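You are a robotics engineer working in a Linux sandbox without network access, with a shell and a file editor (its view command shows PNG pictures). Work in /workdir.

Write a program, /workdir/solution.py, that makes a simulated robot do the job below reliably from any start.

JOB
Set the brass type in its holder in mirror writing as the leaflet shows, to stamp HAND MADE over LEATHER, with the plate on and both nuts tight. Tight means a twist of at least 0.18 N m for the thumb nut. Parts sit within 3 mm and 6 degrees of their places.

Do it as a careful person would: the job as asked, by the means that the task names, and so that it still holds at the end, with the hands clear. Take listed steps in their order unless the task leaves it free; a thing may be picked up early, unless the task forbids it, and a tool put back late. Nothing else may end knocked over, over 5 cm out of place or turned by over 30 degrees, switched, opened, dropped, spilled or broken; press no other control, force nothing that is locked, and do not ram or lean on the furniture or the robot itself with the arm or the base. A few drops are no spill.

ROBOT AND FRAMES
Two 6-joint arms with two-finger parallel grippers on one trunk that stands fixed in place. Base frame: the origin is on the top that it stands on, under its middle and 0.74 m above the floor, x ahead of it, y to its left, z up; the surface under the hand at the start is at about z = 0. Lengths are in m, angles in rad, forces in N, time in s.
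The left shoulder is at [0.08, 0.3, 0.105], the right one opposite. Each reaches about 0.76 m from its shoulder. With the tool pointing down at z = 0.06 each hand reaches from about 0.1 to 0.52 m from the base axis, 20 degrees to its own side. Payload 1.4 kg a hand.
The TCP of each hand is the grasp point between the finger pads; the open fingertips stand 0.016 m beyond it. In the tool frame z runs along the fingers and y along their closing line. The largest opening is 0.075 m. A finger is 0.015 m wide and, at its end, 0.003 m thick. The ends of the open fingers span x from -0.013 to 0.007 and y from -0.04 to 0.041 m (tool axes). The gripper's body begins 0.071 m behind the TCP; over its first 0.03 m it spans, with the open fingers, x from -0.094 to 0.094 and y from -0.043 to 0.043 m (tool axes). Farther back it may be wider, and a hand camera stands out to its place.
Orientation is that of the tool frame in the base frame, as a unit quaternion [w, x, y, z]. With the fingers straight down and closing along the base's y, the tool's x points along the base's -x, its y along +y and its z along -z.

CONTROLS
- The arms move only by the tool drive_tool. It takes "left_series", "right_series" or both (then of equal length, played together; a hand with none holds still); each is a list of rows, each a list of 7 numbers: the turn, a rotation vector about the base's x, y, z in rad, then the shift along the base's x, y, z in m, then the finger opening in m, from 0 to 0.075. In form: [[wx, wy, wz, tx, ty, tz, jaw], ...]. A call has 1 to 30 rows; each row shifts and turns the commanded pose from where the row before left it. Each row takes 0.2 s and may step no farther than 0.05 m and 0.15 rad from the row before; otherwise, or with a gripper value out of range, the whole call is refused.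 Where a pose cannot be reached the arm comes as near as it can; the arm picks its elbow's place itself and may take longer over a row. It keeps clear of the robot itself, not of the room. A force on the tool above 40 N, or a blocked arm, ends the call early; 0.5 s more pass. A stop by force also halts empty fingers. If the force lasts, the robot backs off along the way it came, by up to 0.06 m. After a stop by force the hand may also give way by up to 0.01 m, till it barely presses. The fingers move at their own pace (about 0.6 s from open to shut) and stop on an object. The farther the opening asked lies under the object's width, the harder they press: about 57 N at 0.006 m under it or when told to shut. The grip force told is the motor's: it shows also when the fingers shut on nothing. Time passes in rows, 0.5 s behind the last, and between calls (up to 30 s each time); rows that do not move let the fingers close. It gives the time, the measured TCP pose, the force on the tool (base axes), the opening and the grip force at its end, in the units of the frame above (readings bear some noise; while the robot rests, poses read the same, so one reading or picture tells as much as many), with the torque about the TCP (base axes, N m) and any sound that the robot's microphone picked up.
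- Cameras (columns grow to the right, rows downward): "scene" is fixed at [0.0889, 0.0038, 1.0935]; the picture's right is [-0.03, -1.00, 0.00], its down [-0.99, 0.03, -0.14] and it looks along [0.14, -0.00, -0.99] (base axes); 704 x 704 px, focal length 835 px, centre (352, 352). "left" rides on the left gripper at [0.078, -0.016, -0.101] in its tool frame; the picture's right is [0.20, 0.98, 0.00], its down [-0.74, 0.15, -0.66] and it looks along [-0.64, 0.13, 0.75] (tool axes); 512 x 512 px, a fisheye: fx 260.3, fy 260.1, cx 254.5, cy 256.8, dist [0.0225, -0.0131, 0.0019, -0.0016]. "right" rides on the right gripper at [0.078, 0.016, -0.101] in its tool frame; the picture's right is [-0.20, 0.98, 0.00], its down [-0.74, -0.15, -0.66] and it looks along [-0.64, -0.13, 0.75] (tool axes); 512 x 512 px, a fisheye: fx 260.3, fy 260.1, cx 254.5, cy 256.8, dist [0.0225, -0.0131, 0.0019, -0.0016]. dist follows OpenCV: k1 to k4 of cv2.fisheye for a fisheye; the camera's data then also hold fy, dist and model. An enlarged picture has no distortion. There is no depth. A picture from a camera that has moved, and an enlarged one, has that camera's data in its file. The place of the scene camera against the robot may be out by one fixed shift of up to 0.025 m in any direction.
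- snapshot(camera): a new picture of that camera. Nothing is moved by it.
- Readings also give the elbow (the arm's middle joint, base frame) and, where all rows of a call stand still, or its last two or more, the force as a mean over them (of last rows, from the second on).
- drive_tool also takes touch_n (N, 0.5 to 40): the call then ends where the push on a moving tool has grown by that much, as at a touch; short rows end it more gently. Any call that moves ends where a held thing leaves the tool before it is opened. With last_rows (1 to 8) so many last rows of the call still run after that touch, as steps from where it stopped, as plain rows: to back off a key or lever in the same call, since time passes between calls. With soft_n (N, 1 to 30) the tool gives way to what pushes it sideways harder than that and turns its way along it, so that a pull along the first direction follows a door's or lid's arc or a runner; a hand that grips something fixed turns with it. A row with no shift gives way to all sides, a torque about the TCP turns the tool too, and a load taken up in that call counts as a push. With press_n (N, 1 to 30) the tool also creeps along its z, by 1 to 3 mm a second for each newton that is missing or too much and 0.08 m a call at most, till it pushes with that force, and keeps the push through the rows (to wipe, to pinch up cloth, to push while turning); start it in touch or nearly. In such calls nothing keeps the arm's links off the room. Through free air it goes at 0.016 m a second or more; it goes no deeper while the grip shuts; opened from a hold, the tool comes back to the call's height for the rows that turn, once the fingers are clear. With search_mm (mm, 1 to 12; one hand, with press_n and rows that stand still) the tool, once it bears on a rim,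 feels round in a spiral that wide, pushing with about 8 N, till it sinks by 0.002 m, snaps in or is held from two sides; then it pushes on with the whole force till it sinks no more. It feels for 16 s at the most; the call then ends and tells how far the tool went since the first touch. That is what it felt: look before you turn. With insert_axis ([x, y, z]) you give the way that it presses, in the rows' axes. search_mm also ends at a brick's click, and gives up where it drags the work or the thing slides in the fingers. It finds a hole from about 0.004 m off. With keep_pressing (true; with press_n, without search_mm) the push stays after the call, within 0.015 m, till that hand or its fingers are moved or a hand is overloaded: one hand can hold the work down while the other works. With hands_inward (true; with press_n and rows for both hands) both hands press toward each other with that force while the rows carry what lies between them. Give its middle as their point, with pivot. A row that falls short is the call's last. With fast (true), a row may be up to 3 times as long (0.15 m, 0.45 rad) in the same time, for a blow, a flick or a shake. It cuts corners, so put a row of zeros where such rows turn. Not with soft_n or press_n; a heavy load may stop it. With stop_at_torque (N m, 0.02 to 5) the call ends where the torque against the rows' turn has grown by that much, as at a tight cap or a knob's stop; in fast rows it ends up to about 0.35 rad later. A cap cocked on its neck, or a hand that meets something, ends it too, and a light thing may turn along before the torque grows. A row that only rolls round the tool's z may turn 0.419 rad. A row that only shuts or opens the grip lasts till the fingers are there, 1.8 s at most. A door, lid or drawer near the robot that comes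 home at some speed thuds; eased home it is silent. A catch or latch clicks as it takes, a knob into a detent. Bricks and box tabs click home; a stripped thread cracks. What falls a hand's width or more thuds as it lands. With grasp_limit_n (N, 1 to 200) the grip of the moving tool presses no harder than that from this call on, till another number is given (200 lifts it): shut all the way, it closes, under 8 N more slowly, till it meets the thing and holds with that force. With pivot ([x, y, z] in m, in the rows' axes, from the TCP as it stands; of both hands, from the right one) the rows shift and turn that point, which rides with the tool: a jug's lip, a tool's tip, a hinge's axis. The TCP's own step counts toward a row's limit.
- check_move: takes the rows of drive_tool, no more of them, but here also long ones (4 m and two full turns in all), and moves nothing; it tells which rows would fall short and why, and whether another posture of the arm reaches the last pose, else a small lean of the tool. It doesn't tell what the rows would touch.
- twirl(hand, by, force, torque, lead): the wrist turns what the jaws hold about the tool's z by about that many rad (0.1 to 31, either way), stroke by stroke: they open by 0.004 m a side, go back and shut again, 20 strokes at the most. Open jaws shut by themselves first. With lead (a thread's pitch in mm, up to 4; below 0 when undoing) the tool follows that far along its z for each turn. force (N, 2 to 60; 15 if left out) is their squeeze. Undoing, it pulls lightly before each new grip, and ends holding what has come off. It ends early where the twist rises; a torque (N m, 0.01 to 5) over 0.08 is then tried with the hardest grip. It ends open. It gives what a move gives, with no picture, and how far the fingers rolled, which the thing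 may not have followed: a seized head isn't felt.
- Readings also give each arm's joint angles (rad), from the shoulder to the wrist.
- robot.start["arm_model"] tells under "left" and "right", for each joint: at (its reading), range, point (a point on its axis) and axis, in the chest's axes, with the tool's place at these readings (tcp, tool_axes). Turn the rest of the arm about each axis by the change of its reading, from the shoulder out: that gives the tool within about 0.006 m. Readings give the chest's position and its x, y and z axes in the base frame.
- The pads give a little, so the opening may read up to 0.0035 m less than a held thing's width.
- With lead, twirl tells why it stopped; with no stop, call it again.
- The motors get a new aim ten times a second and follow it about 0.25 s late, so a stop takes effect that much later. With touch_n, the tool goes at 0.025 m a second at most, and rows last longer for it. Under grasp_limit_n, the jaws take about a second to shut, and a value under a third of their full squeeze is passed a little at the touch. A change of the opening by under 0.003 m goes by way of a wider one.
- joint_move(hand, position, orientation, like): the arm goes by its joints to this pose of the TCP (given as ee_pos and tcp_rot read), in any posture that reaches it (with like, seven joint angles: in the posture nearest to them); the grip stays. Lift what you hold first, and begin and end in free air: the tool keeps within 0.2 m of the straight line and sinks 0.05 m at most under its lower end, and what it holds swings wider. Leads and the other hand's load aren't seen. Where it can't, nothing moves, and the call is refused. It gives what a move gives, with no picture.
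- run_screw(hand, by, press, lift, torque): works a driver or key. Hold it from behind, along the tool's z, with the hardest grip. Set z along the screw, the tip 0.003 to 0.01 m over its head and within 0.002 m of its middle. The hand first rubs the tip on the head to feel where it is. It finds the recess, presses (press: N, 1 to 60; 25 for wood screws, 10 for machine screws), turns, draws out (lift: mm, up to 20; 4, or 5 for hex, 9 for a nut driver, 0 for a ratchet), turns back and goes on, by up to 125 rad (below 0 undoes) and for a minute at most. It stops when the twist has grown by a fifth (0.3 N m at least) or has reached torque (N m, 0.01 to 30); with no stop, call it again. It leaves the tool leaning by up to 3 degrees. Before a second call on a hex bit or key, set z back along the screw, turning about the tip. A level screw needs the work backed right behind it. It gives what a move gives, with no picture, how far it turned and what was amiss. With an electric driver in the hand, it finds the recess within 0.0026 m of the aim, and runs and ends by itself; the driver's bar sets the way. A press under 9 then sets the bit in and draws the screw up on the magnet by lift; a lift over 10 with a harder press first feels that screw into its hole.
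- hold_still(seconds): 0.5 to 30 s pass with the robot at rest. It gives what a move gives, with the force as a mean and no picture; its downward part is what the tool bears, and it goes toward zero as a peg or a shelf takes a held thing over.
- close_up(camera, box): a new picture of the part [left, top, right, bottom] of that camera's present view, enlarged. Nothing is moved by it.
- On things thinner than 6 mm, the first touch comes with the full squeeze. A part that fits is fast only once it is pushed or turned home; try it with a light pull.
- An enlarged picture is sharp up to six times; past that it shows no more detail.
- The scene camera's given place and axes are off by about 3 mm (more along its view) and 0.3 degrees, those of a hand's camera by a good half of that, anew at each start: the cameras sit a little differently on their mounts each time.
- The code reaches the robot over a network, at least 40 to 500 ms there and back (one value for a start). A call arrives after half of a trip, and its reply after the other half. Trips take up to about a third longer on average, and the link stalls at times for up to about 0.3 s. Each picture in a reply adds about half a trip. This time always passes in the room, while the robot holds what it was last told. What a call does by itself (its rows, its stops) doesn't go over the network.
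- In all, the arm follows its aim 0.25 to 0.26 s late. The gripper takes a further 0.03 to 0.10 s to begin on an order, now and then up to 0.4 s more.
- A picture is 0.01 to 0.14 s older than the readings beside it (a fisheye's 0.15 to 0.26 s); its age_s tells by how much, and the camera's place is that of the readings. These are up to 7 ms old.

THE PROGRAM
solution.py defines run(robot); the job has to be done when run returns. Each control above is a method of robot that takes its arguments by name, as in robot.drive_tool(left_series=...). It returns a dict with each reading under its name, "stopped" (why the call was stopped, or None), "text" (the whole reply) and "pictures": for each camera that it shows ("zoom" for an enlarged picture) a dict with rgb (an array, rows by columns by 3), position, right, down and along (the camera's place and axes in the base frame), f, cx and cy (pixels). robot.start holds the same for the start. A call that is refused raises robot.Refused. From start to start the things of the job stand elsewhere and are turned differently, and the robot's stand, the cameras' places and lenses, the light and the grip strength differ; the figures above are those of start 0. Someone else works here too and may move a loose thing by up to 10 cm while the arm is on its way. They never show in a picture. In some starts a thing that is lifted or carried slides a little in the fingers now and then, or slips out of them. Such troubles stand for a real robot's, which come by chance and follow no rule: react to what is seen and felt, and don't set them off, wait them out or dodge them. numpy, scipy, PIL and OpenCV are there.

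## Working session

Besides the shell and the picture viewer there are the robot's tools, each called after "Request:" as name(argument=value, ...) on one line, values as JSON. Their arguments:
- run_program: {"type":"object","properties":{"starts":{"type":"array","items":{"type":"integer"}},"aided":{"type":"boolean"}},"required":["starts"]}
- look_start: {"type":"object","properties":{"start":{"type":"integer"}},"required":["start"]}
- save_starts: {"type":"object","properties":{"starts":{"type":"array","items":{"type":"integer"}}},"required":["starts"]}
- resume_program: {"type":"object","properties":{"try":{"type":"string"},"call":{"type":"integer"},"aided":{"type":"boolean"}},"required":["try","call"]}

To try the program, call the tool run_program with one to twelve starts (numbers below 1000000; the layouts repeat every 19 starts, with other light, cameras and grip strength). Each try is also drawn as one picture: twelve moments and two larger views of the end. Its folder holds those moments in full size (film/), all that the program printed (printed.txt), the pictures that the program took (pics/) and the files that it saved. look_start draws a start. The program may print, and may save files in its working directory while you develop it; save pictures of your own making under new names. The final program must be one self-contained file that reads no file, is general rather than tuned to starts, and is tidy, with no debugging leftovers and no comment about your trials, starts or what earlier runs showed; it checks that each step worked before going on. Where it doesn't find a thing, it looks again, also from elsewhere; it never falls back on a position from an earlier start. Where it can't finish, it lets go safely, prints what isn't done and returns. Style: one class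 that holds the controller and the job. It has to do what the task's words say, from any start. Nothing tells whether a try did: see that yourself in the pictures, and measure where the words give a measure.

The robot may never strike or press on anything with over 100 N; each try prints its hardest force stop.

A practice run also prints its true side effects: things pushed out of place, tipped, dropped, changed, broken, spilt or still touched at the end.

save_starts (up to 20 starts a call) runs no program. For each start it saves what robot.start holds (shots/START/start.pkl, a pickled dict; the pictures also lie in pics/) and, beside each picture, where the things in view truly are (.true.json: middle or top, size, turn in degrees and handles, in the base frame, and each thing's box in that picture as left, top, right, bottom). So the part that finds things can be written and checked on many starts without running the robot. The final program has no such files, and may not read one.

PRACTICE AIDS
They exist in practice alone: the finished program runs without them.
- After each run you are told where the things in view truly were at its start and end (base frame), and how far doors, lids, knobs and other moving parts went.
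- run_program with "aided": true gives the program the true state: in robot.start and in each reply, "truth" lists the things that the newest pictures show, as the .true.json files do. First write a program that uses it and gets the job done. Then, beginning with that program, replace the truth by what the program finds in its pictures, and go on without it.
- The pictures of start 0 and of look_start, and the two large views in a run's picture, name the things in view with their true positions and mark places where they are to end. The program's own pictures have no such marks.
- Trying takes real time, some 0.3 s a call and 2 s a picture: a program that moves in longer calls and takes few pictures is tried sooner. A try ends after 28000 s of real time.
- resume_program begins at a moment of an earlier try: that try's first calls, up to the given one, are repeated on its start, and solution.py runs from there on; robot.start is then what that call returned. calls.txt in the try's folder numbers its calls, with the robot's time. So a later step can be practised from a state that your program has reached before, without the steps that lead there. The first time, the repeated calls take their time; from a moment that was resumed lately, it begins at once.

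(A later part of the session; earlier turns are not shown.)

```bash
cd /workdir; cat /tmp/a.txt | cut -c1-220 | tail -80; ps aux | grep python | head; wc -l src/*.py
```

```text
0 27 24s worst 4 Ar Er Er Ar Tr Dr *r Al *l Rl Dl Mr Er>2 Er ?r>3 ?r>2 Nr ?r>3 ?l>2 Hl ?r>3 ?r>2 Hr unseen:L Pr or or
1 28 113s worst 88 Er Hr Tr *r Lr Ar Rl Dl *l Al ?l>2 Nl Ar>2 Al ?l>3 ?l>2 Dl ?l>3 ?l>2 Ml ?l>3 ?l>2 El unseen:EH Pl ol #ol>0 ol
2 27 27s worst 11 Dl Al *l Ml El Al Lr Hr Tr Er Rr Hr *l El>2 El ?l>3 ?r>2 Nr ?l>3 ?l>2 Al !?l>3 ?l>2 Dl Pl ol or
3 26 26s worst 11 Er Ar Hr *r Mr Dr Tr Al *l Dl Hr Nl ?r>2 Rr ?r>3 ?l>2 El ?r>3 ?l>2 El #Al>0 Al unseen:L Pl ol or
4 27 23s worst 4 Ar Er Hr Ar Nr Hr *l El Rl Ml Tr Lr El>2 Er Dr>2 Dr ?l>2 Dl ?l>3 ?l>2 Al ?l>3 ?r>2 *r Pr or ol
agent    13419  0.0  0.0   7696  3216 ?        S    20:05   0:00 timeout 560 python3 tools/p2.py 0 1 2 3 4 5 6 7
agent    13445  0.0  0.0   4320  2624 ?        S    20:09   0:00 grep python
   226 src/a_geom.py
    87 src/b_parts.py
   233 src/c_vision.py
   101 src/d_arm.py
   395 src/e_find.py
   188 src/f_hand.py
   255 src/g_motion.py
   490 src/h_look.py
    14 src/head.py
   207 src/i_plan.py
   326 src/j_job.py
  2522 total
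```

```bash
cd /workdir; cat tools/build.sh; cat tools/p2.py; ls dev tools; cat dev/full.py dev/drop.py dev/smoke.py
```

```text
#!/bin/sh
# build.sh [dev files...]: dev build;  build.sh final: the clean program
cd /workdir
if [ "$1" = final ]; then cat src/head.py src/[a-z]_*.py | grep -vE '^\s*(note|shot)\(' > solution.py
else cat src/head.py src/[a-z]_*.py dev/notes.py "$@" > solution.py; fi
python3 -c "import ast;ast.parse(open('/workdir/solution.py').read())" && wc -l solution.py
import sys; sys.path.insert(0,'/workdir/tools')
from lib import *
TypeSetter.held_back=lambda s,a,p:-1 if min(elbow_room(a,q) for q in p[-4:])>0.003 else len(p)-1
def target(job,arm):
    try: return job.target_for(arm)
    except Trouble: return None
def load_job(s):
    L=pickle.load(open(scenes()[s],'rb')); job=TypeSetter(Record(start=L['start'])); job.take_readings(L['park']); Y=Record(**pickle.load(open(f'/tmp/lay{s}.pkl','rb')))
    job.slab,job.leaflet,job.holder=Y.slab,Y.leaflet,Y.holder; job.plate=Record(kind=PLATE_KIND,pose=Y.plate,letter=None,askew=False,seen_close=False)
    job.parts=[Record(kind=PIECE_KIND if k=='piece' else NUT_KIND,pose=T,letter=l,askew=False,seen_close=True) for k,T,l in Y.parts]
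    for a in job.arms: a.parked=a.calibrated=True; a.aim=a.q
    if s==3:
        for a in job.arms: a.error[BASE_ERROR]=(-.01,.01,0,0,0,0); a.from_world=shift(.01,-.01)
    job.parts=[p for p in job.parts if not (s==9 and p.kind is PIECE_KIND and not p.letter and abs(p.pose[1,3])>.45)]
    need=list(POCKETS.values())+list('KFB')
    for p in job.parts:
        if p.letter in need: need.remove(p.letter)
    for p in job.parts: p.true=p.letter or ((need or ['K']).pop(0) if p.kind is PIECE_KIND else None)
    return job,need
if __name__=='__main__':
  for s in map(int,sys.argv[1:]):
    job,need=load_job(s); out=[]; t0=time.time(); worst=0
    for n in range(70):
        if not job.undone(): break
        t1=time.time(); w=job.wanted()
        if not w:
            if len(job.filled)<17: out.append('unseen:'+''.join(l for p,l in POCKETS.items() if p not in job.filled)); job.filled=set(POCKETS); continue
            out.append('unseen nut'); break
        plan=job.plan(w)
        if plan is None:
            out.append('NOPLAN'+str([(p.letter or p.kind.name,p.pose[:3,3].round(3).tolist(),round(np.degrees(angle(p.pose[:3,2],UP)))) for p in w]))
            if len(job.filled)<17: job.filled=set(POCKETS); job.parts=[p for p in job.parts if all(p is not x for x in w)]; continue
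            if not job.plate_on: job.plate_on=True; continue
            break
        arm,part=plan.arm,plan.part
        for a in job.arms: a.parked=a is not arm; a.q=job.parking(a)
        arm.held=Record(part=part,pose=inv(plan.grip.pose),width=plan.grip.width,blind=plan.grip.blind,taken_at=part.pose@plan.grip.approach); arm.width=plan.grip.width
        tg=target(job,arm); worst=max(worst,time.time()-t1)
        if tg is None: out.append('NOTARGET'); break
        name=('#' if plan.grip.blind else '!'*(plan.grip.plain is not plan.grip))+(part.letter or {'piece':'?','plate':'P','nut':'o'}[part.kind.name])
        if tg.seat is None:
            part.pose=tg.stage.pose; arm.q=readings_for(arm,shift(z=HOVER)@tg.pose@plan.grip.pose); out.append(f'{name}{arm.name[0]}>{plan.moves}')
            if part.pose[2,2]>.9: part.letter=part.true
        else:
            arm.q=readings_for(arm,shift(z=HOVER)@job.holder@tg.seat@plan.grip.pose); out.append(f'{name}{arm.name[0]}')
            if part.kind is PLATE_KIND: job.plate_on=True
            else:
                job.parts=[p for p in job.parts if p is not part]
                if part.kind is NUT_KIND: job.nuts_on[tg.place]=True
                else: job.filled.add(tg.place)
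        arm.held=None
    print(s,len(out),'%.0fs worst %.0f'%(time.time()-t0,worst),' '.join(out),flush=True)
dev:
collect.py
drop.py
few.py
fric.py
full.py
notes.py
nuts.py
pieces.py
probe.py
smoke.py
srch.py
state.py
x.py

tools:
build.sh
ease.py
ed.py
jobat.py
lg.sh
lib.py
mon.sh
mont.py
p1.py
p2.py
p3.py
p3.sh
raw.py
state.py
u.py
DEV.keep={'held','rel','nut','plate','sweep','blocked'}
PATIENCE=12
_att=TypeSetter.attempt
def attempt(s,*a):
    if time.time()-DEV.t0>4800: raise RuntimeError('wall clock')
    return _att(s,*a)
TypeSetter.attempt=attempt
# practice of the recovery: lets a piece fall over the holder, in runs in which none has slipped by itself
DROP=Record(rng=np.random.default_rng(os.getpid()),slips=0,done=0)
DROP.at=sorted(DROP.rng.choice(np.arange(7,17),2,replace=False))
_note=note
def note(*a):
    if a and a[0]=='slip': DROP.slips+=1
    _note(*a)
_ease=TypeSetter.ease_in
def ease_in(s,arm,seat):
    if DROP.slips<=DROP.done<2 and len(s.filled)>=DROP.at[DROP.done]:
        DROP.done+=1
        s.hover(arm,shift(*DROP.rng.normal(0,.008,2),DROP.rng.uniform(0,.015))@s.holder@seat@inv(arm.held.pose))
        note('DROP',DROP.done)
        s.robot.drive_tool(**{arm.name+'_series':[[0]*6+[0.03]]*3})
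        s.grip(arm,0.0)
    _ease(s,arm,seat)
TypeSetter.ease_in=ease_in
DEV.keep={'held','rel','nut','plate','sweep','blocked'}
PATIENCE=12
_att=TypeSetter.attempt
def attempt(s,*a):
    if time.time()-DEV.t0>480: raise RuntimeError('wall clock')
    return _att(s,*a)
TypeSetter.attempt=attempt
```

```bash
cd /workdir; cat src/j_job.py
```

```text
    # ------------------------------------------------------------ handling

    def take(self, plan):
        """Picks the planned part up; gives the arm, or None if a closer look tells against it."""
        part = plan.part
        for slack in (0.0, 0.001, 0.002, 0.002, None):
            arm, T = plan.arm, part.pose @ plan.grip.approach
            self.park(but=arm)
            note("take", part.letter or part.kind.name, arm.name, "moves", plan.moves, "cost %.2f" % plan.cost, part.pose[:3, 3].round(3), "tool", tool_note(T))
            self.hover(arm, T, plan.grip.opening)
            if slack is None:
                break
            self.relocate(arm, part)
            if not any(part is other for other in self.wanted()) or (plan := self.plan([part], slack)) is None:
                return None
            T = part.pose @ plan.grip.approach
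            way = twist_of(inv(true_tool(arm, arm.q)) @ shift(z=LOOKOUT) @ T)
            if plan.arm is arm and np.linalg.norm(way[:3]) < 0.02 and np.linalg.norm(way[3:]) < 0.3:
                break
        self.type_checked &= not (part.askew and self.by_holder(part.pose))
        arm.aim, arm.jaw = arm.q, plan.grip.opening
        self.come_down(arm, T)
        off = self.home_in(arm, T)
        note("down off", (twist_of(inv(T) @ true_tool(arm, arm.q)) * MMDEG).round(1))
        if np.linalg.norm(off[:3]) > 0.0045:
            raise Trouble(f"the fingers did not get round a {part.kind.name}")
        self.grip(arm, 0.0)
        note("width %.1f of %.1f" % (arm.width * 1000, plan.grip.width * 1000))
        if not -0.005 < arm.width - plan.grip.width < (WIDE_OPEN if plan.grip.blind else 0.0045):
            self.grip(arm, plan.grip.opening)
            raise Trouble(f"the grip missed a {part.kind.name}")
        arm.held = Record(part=part, pose=twist(off * (1, 0, 1, 0, 1, 0)) @ inv(plan.grip.pose), width=plan.grip.width,
                          share=0.0, fix=np.eye(4), taken_at=T, blind=plan.grip.blind)
        self.lift(arm, HOVER)
        if not arm.held.blind:
            self.read_held(arm, self.inspect(arm))
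        return arm

    def let_go(self, arm, opening):
        """Opens the fingers by that much and lifts the hand clear."""
        opening, arm.held = min(max(arm.held.width, arm.width) + opening, WIDE_OPEN), None
        self.grip(arm, opening)
        self.lift(arm, LOOKOUT + 0.005)

    def put_down(self, arm, target):
        """Stands the held part on the table and finds it again there."""
        part, T = arm.held.part, target.pose @ inv(arm.held.pose)
        note("stage", target.stage.rest, target.pose[:3, 3].round(3), "tip %.0f" % np.degrees(angle(target.pose[:3, 2], target.stage.pose[:3, 2])), tool_note(T))
        self.hover(arm, T)
        if arm.held.blind:
            part.letter = None
        else:
            self.inspect(arm)
        T = target.pose @ inv(arm.held.pose)
        self.come_down(arm, T, 0.004)
        if apart(true_tool(arm, arm.q), T) > 0.009:
            raise Trouble("something is in the way where a part was to stand")
        self.move(arm, shift(z=-0.002) @ T, step=0.003)
        note("set down at", (twist_of(inv(T) @ true_tool(arm, arm.q)) * MMDEG).round(1))
        part.pose, part.askew = target.stage.pose, False
        self.let_go(arm, GAP * (1 + arm.held.blind))
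        self.relocate(arm, part)

    @staticmethod
    def fix_distance(arm, high):
        """Corrects the held part's distance from the camera, as it seems that much higher than what it stands on."""
        if abs(high) < 0.004:
            tool, eye = true_tool(arm, arm.q), changed(arm.lens, pose=true_camera(arm, arm.q))
            T = tool @ arm.held.fix @ arm.held.pose
            arm.held.fix = inv(tool) @ pose(T[:3, :3], along_ray(eye, T[:3, 3], T[2, 3] - high)) @ inv(arm.held.pose)

    def corners_for(self, arm, seat):
        """The corners of a pocket for which the hand has room to lean, the freest first."""
        room = self.obstacles(arm)

        def freedom(corner):
            q = readings_for(arm, self.holder @ eased(seat, corner, 0, 0, 0.007, *EASING[:, 3:].max(0)) @ inv(arm.held.pose))
            return min(self.clearance(arm, q, arm.width, room), 0.04 * leeway(q))

        corners = sorted(itertools.product((1, -1), repeat=2), key=freedom, reverse=True)
        note("corners", [(c, round(freedom(c) * 1000, 1)) for c in corners])
        return [corner for corner in corners if freedom(corner) > -0.001] or corners[:1]

    def over_seat(self, arm, seat):
        """Where the arm's readings have the held part, from its seat."""
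        return (inv(self.holder @ seat) @ true_tool(arm, arm.q) @ arm.held.pose)[:3, 3]

    def dip(self, arm, seat, corner, vigour):
        """Dips one corner of the held piece into its pocket, slides it up to the walls there and rights it."""
        to_tool, arm.aim = inv(arm.held.pose), arm.q
        self.come_down(arm, self.holder @ seat @ to_tool, EASING[0, 2])
        lag = self.over_seat(arm, seat)[2] - EASING[0, 2]
        note("over", (self.over_seat(arm, seat) * 1000).round(1), corner)
        if lag > 0.006:
            self.lost.append((self.holder @ seat)[:3, 3])
            raise Trouble("something lies on a pocket")
        steps, arm.aim = EASING.copy(), (arm.aim + arm.q) / 2
        steps[:, :2] += 0.15 * vigour * np.maximum(steps[:, :2], 0)
        steps[:, 2] -= (max(0.0, lag / 2) + 0.0007 * vigour) * (steps[:, 2] < POCKET_DEPTH)
        self.follow(arm, [readings_for(arm, self.holder @ eased(seat, corner, *step) @ to_tool) for step in steps])

    def ease_in(self, arm, seat):
        """Brings the held piece down into its pocket."""
        corners = self.corners_for(arm, seat)
        self.hover(arm, self.holder @ seat @ inv(arm.held.pose))
        for attempt in range(7):
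            self.sight(arm, seat)
            self.dip(arm, seat, corners[attempt % len(corners)], min(attempt, 4))
            off = self.over_seat(arm, seat)
            note("eased", (off * 1000).round(1))
            if PIECE_KIND.inside[0] < off[2] < PIECE_KIND.inside[1] and abs(off[:2]).max() < 0.0045:
                return
            shot("blocked", self.look(arm, (T := true_tool(arm, arm.q) @ arm.held.pose)[:3, 3] + box_corners(*[(-0.025, 0.025)] * 3)), [(shape_of(arm.held.part), T), (self.dressed_holder(), self.holder)])
            self.lift(arm, LOOKOUT - EASING[-1, 2], 0.008)
        raise Trouble("a piece does not go into its pocket")

    def lower_on(self, arm, seat):
        """Lowers the held plate or nut over the studs, steering by the hand's camera."""
        kind = arm.held.part.kind
        feet = kind.corners[kind.corners[:, 2] < kind.corners[:, 2].min() + 1e-4]

        def seated():
            return self.holder @ seat @ inv(arm.held.fix @ arm.held.pose)

        self.hover(arm, seated())
        self.sight(arm, seat)
        arm.aim, pushes = arm.q, 0
        for attempt in range(14):
            aside = np.r_[np.zeros((2, 2)), ring(0.0012, 6)[[0, 3, 1, 4, 2, 5]]][pushes % 8]
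            self.come_down(arm, self.holder @ shift(*aside) @ inv(self.holder) @ seated(), kind.entry + 0.003)
            over = self.sight(arm, seat)
            miss = abs(apply(seat @ over, feet) - apply(seat, feet) - (*aside, 0))[:, :2].max()
            note("over", (twist_of(over) * MMDEG).round(2), "miss %.2f" % (miss * 1000))
            arm.aim = (arm.aim + arm.q) / 2
            if miss > 0.001 + 0.0001 * attempt:
                continue
            self.move(arm, shift(*self.holder[:3, 2] * (kind.release - over[2, 3])) @ true_tool(arm, arm.aim), step=0.003)
            over, pushes = self.sight(arm, seat), pushes + 1
            note("pushed", (twist_of(over) * MMDEG).round(2))
            if kind.inside[0] < over[2, 3] < kind.inside[1] and abs(over[:2, 3]).max() < 0.002:
                return
            if kind is NUT_KIND and over[2, 3] > kind.inside[1]:
                self.fix_distance(arm, over[2, 3] - kind.entry)
        raise Trouble(f"a {kind.name} does not go on")

    def set_piece(self, arm, target):
        part = arm.held.part
        self.ease_in(arm, target.seat)
        self.forget(part)
        self.filled.add(target.place)
        self.type_checked &= len(self.filled) < len(POCKETS)
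        self.let_go(arm, 0.008)
        view = self.look(arm, apply(self.holder, at_height(ring(0.05, centre=target.place), 0.005)))
        self.fit_holder(view)
        if not self.check_pockets(view, [target.place]):
            raise Trouble("a piece is not home in its pocket")

    def set_plate(self, arm, target):
        self.lower_on(arm, target.seat)
        self.plate.pose, self.plate.askew = self.holder @ target.seat, True
        self.let_go(arm, 0.012)
        self.check_plate(arm)

    def set_nut(self, arm, target):
        part = arm.held.part
        self.lower_on(arm, target.seat)
        self.forget(part)
        self.nuts_on[target.place] = False
        self.let_go(arm, GAP)

    def spin(self, arm, path):
        """Turns the nut through one stroke with a light grip and goes back; tells whether it ran free."""
        self.grip(arm, 0.0, force=12)
        if arm.width < 2 * NUT_RADIUS - 0.005:
            raise Trouble("the grip missed the nut on its stud")
        free = self.follow(arm, path[1:], stop_at_torque=0.12)
        k = np.argmin(np.linalg.norm(path - arm.q, axis=1))
        note("stroke", free, k, len(path), "%.1f" % (arm.width * 1000), (twist_of(inv(true_tool(arm, path[k])) @ true_tool(arm, arm.q)) * MMDEG).round(1), arm.torque)
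        self.grip(arm, NUT_OPENING)
        self.follow(arm, path[k::-1])
        return free

    def firm_up(self, arm, path):
        """Turns the nut on in small steps with the full grip; tells whether the wrist has felt it tight."""
        self.grip(arm, 0.0)
        twists, tight = [], False
        for q in np.linspace(path[:-1], path[1:], 4, endpoint=False, axis=1).reshape(-1, 6)[1:32]:
            if not self.follow(arm, [q]):
                break
            twists.append(arm.torque @ self.holder[:3, 2])
            if tight := len(twists) > 1 and np.mean(twists[-2:]) > FIRM or sum(t > ENOUGH for t in twists) > 5:
                break
        note("firm", tight, np.round(twists, 2))
        self.follow(arm, [arm.q])
        self.grip(arm, NUT_OPENING)
        return tight

    def run_down(self, arm, path, binds):
        """Gives the nut two turns, after backing it off if it binds; tells whether it became snug on the way."""
        if binds:
            self.follow(arm, path[1:])
            self.spin(arm, path[::-1])
            self.follow(arm, path[-2::-1])
        return not all(self.spin(arm, path) for _ in range(math.ceil(4 * np.pi / STROKE_STEP / (len(path) - 1))))

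    def try_thread(self, arm, stud):
        """Pulls at the nut with a faint grip; if it comes off, its thread has not taken and it is put on anew."""
        T = true_tool(arm, arm.aim)
        self.grip(arm, 0.0, force=3)
        self.lift(arm, LOOKOUT, 0.004)
        self.grip(arm, 0.0)
        note("pulled %.1f" % (arm.width * 1000))
        if arm.width < 2 * NUT_RADIUS - 0.005:
            return self.grip(arm, NUT_OPENING)
        del self.nuts_on[stud]
        arm.held = Record(part=part_for(NUT_KIND, Record(pose=T @ inv(NUT_GRIP), letter=None)), pose=inv(NUT_GRIP),
                          width=2 * NUT_RADIUS, share=0.0, fix=np.eye(4), taken_at=T, blind=False)
        self.inspect(arm)
        self.set_nut(arm, Record(place=stud, seat=inv(self.holder) @ T @ inv(NUT_GRIP)))

    def tighten(self, stud):
        """Runs the nut down its stud till it is snug on the plate, and then makes it tight."""
        arm, stroke = self.stroke_round(stud)
        self.park(but=arm)
        self.hover(arm, self.holder @ stroke[0], NUT_OPENING)
        snug, tight, lowest, stalled = False, False, np.inf, 0
        for _ in range(16):
            height = self.nut_height(arm, stud)
            down, (lowest, stalled) = height < 0.0025, (height, 0) if height < lowest - 0.001 else (lowest, stalled + 1)
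            if tight and down:
                self.nuts_on[stud] = True
                return
            path, arm.aim = np.array([readings_for(arm, self.holder @ T) for T in stroke]), arm.q
            self.come_down(arm, self.holder @ stroke[0])
            self.home_in(arm, self.holder @ stroke[0])
            if stalled > 4:
                return self.try_thread(arm, stud)
            if down and (snug or stalled == 3):
                snug, tight = False, self.firm_up(arm, path)
            else:
                snug, tight = self.run_down(arm, path, snug), False
            self.lift(arm, LOOKOUT)
        raise Trouble("a nut does not become tight")

    # ------------------------------------------------------------ the job

    def wanted(self):
        """The parts that may be handled next: the type first, then the plate, then the nuts."""
        if self.plate and self.plate.askew and not self.plate_on:
            return [self.plate]
        if len(self.filled) < len(POCKETS):
            pieces = [part for part in self.parts if part.kind is PIECE_KIND and self.seats(part)]
            read = [part for part in pieces if part.letter]
            return read + [part for part in pieces if not part.letter and (part.askew or len(read) < len(POCKETS) - len(self.filled))]
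        if not self.plate_on:
            return [self.plate] if self.plate and self.type_checked else []
        return [part for part in self.parts if part.kind is NUT_KIND]

    def undone(self):
        """What is still to do, in words."""
        empty = [letter for pocket, letter in POCKETS.items() if pocket not in self.filled]
        loose = len(STUDS) - sum(self.nuts_on.values())
        return [f"set the type {' '.join(empty)}"] * bool(empty) + ["put the plate on"] * (not self.plate_on) \
            + [f"tighten {loose} of the nuts"] * bool(loose)

    def step(self):
        """Tightens a nut, or moves one part: into its seat, or to where it can be gripped for that."""
        if loose := [stud for stud, tight in self.nuts_on.items() if not tight]:
            return self.tighten(loose[0])
        self.proofread()
        parts = self.wanted()
        if (plan := self.plan(parts)) is None:
            return self.look_closer(parts)
        if (arm := self.take(plan)) is None:
            return
        part, target = arm.held.part, self.target_for(arm)
        if target.seat is None:
            self.put_down(arm, target)
        else:
            note("seat", target.place, tool_note(self.holder @ target.seat @ inv(arm.held.pose)))
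            {"piece": self.set_piece, "plate": self.set_plate, "nut": self.set_nut}[part.kind.name](arm, target)

    def recover(self):
        """Brings the hands up after a step has failed, and puts what they hold back where it was taken."""
        for arm in self.arms:
            arm.aim = arm.q
            if not arm.parked and true_tool(arm, arm.q)[2, 3] < 0.085:
                if not arm.held and arm.jaw == 0 and arm.width > 0.004:
                    self.grip(arm, arm.width + GAP)
                self.move(arm, shift(z=0.035) @ true_tool(arm, arm.q))
            if arm.held:
                self.hover(arm, arm.held.taken_at)
                self.come_down(arm, arm.held.taken_at, 0.002)
                self.let_go(arm, GAP)

    def attempt(self, *actions):
        """Does the actions in turn; tells whether all have worked."""
        try:
            for action in actions:
                action()
        except (Trouble, self.robot.Refused) as trouble:
            note("TROUBLE", trouble)
            self.last_trouble = str(trouble)
            for arm in (arm for arm in self.arms if not arm.parked):
                self.shunned.append((arm.name, arm.q))
                self.type_checked &= not self.by_holder(true_tool(arm, arm.q))
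            return False
        return True

    def run(self):
        self.attempt(self.swing_aside)
        in_order, furthest, idle = False, 0, 0
        while self.undone() and idle < PATIENCE:
            in_order = self.attempt(self.step) if in_order else self.attempt(self.recover, self.survey)
            progress = len(self.filled) + self.plate_on + sum(1 + tight for tight in self.nuts_on.values())
            furthest, idle = max(furthest, progress), 0 if progress > furthest else idle + 1
            self.unrest = 0.08 * max(0, idle - 2)
        if not self.attempt(self.recover, self.park):
            self.attempt(self.recover, self.park)
        print(f"Not done: {'; '.join(self.undone())} ({self.last_trouble})." if self.undone()
              else "The type is set, the plate is on and both nuts are tight.")


def run(robot):
    TypeSetter(robot).run()
```

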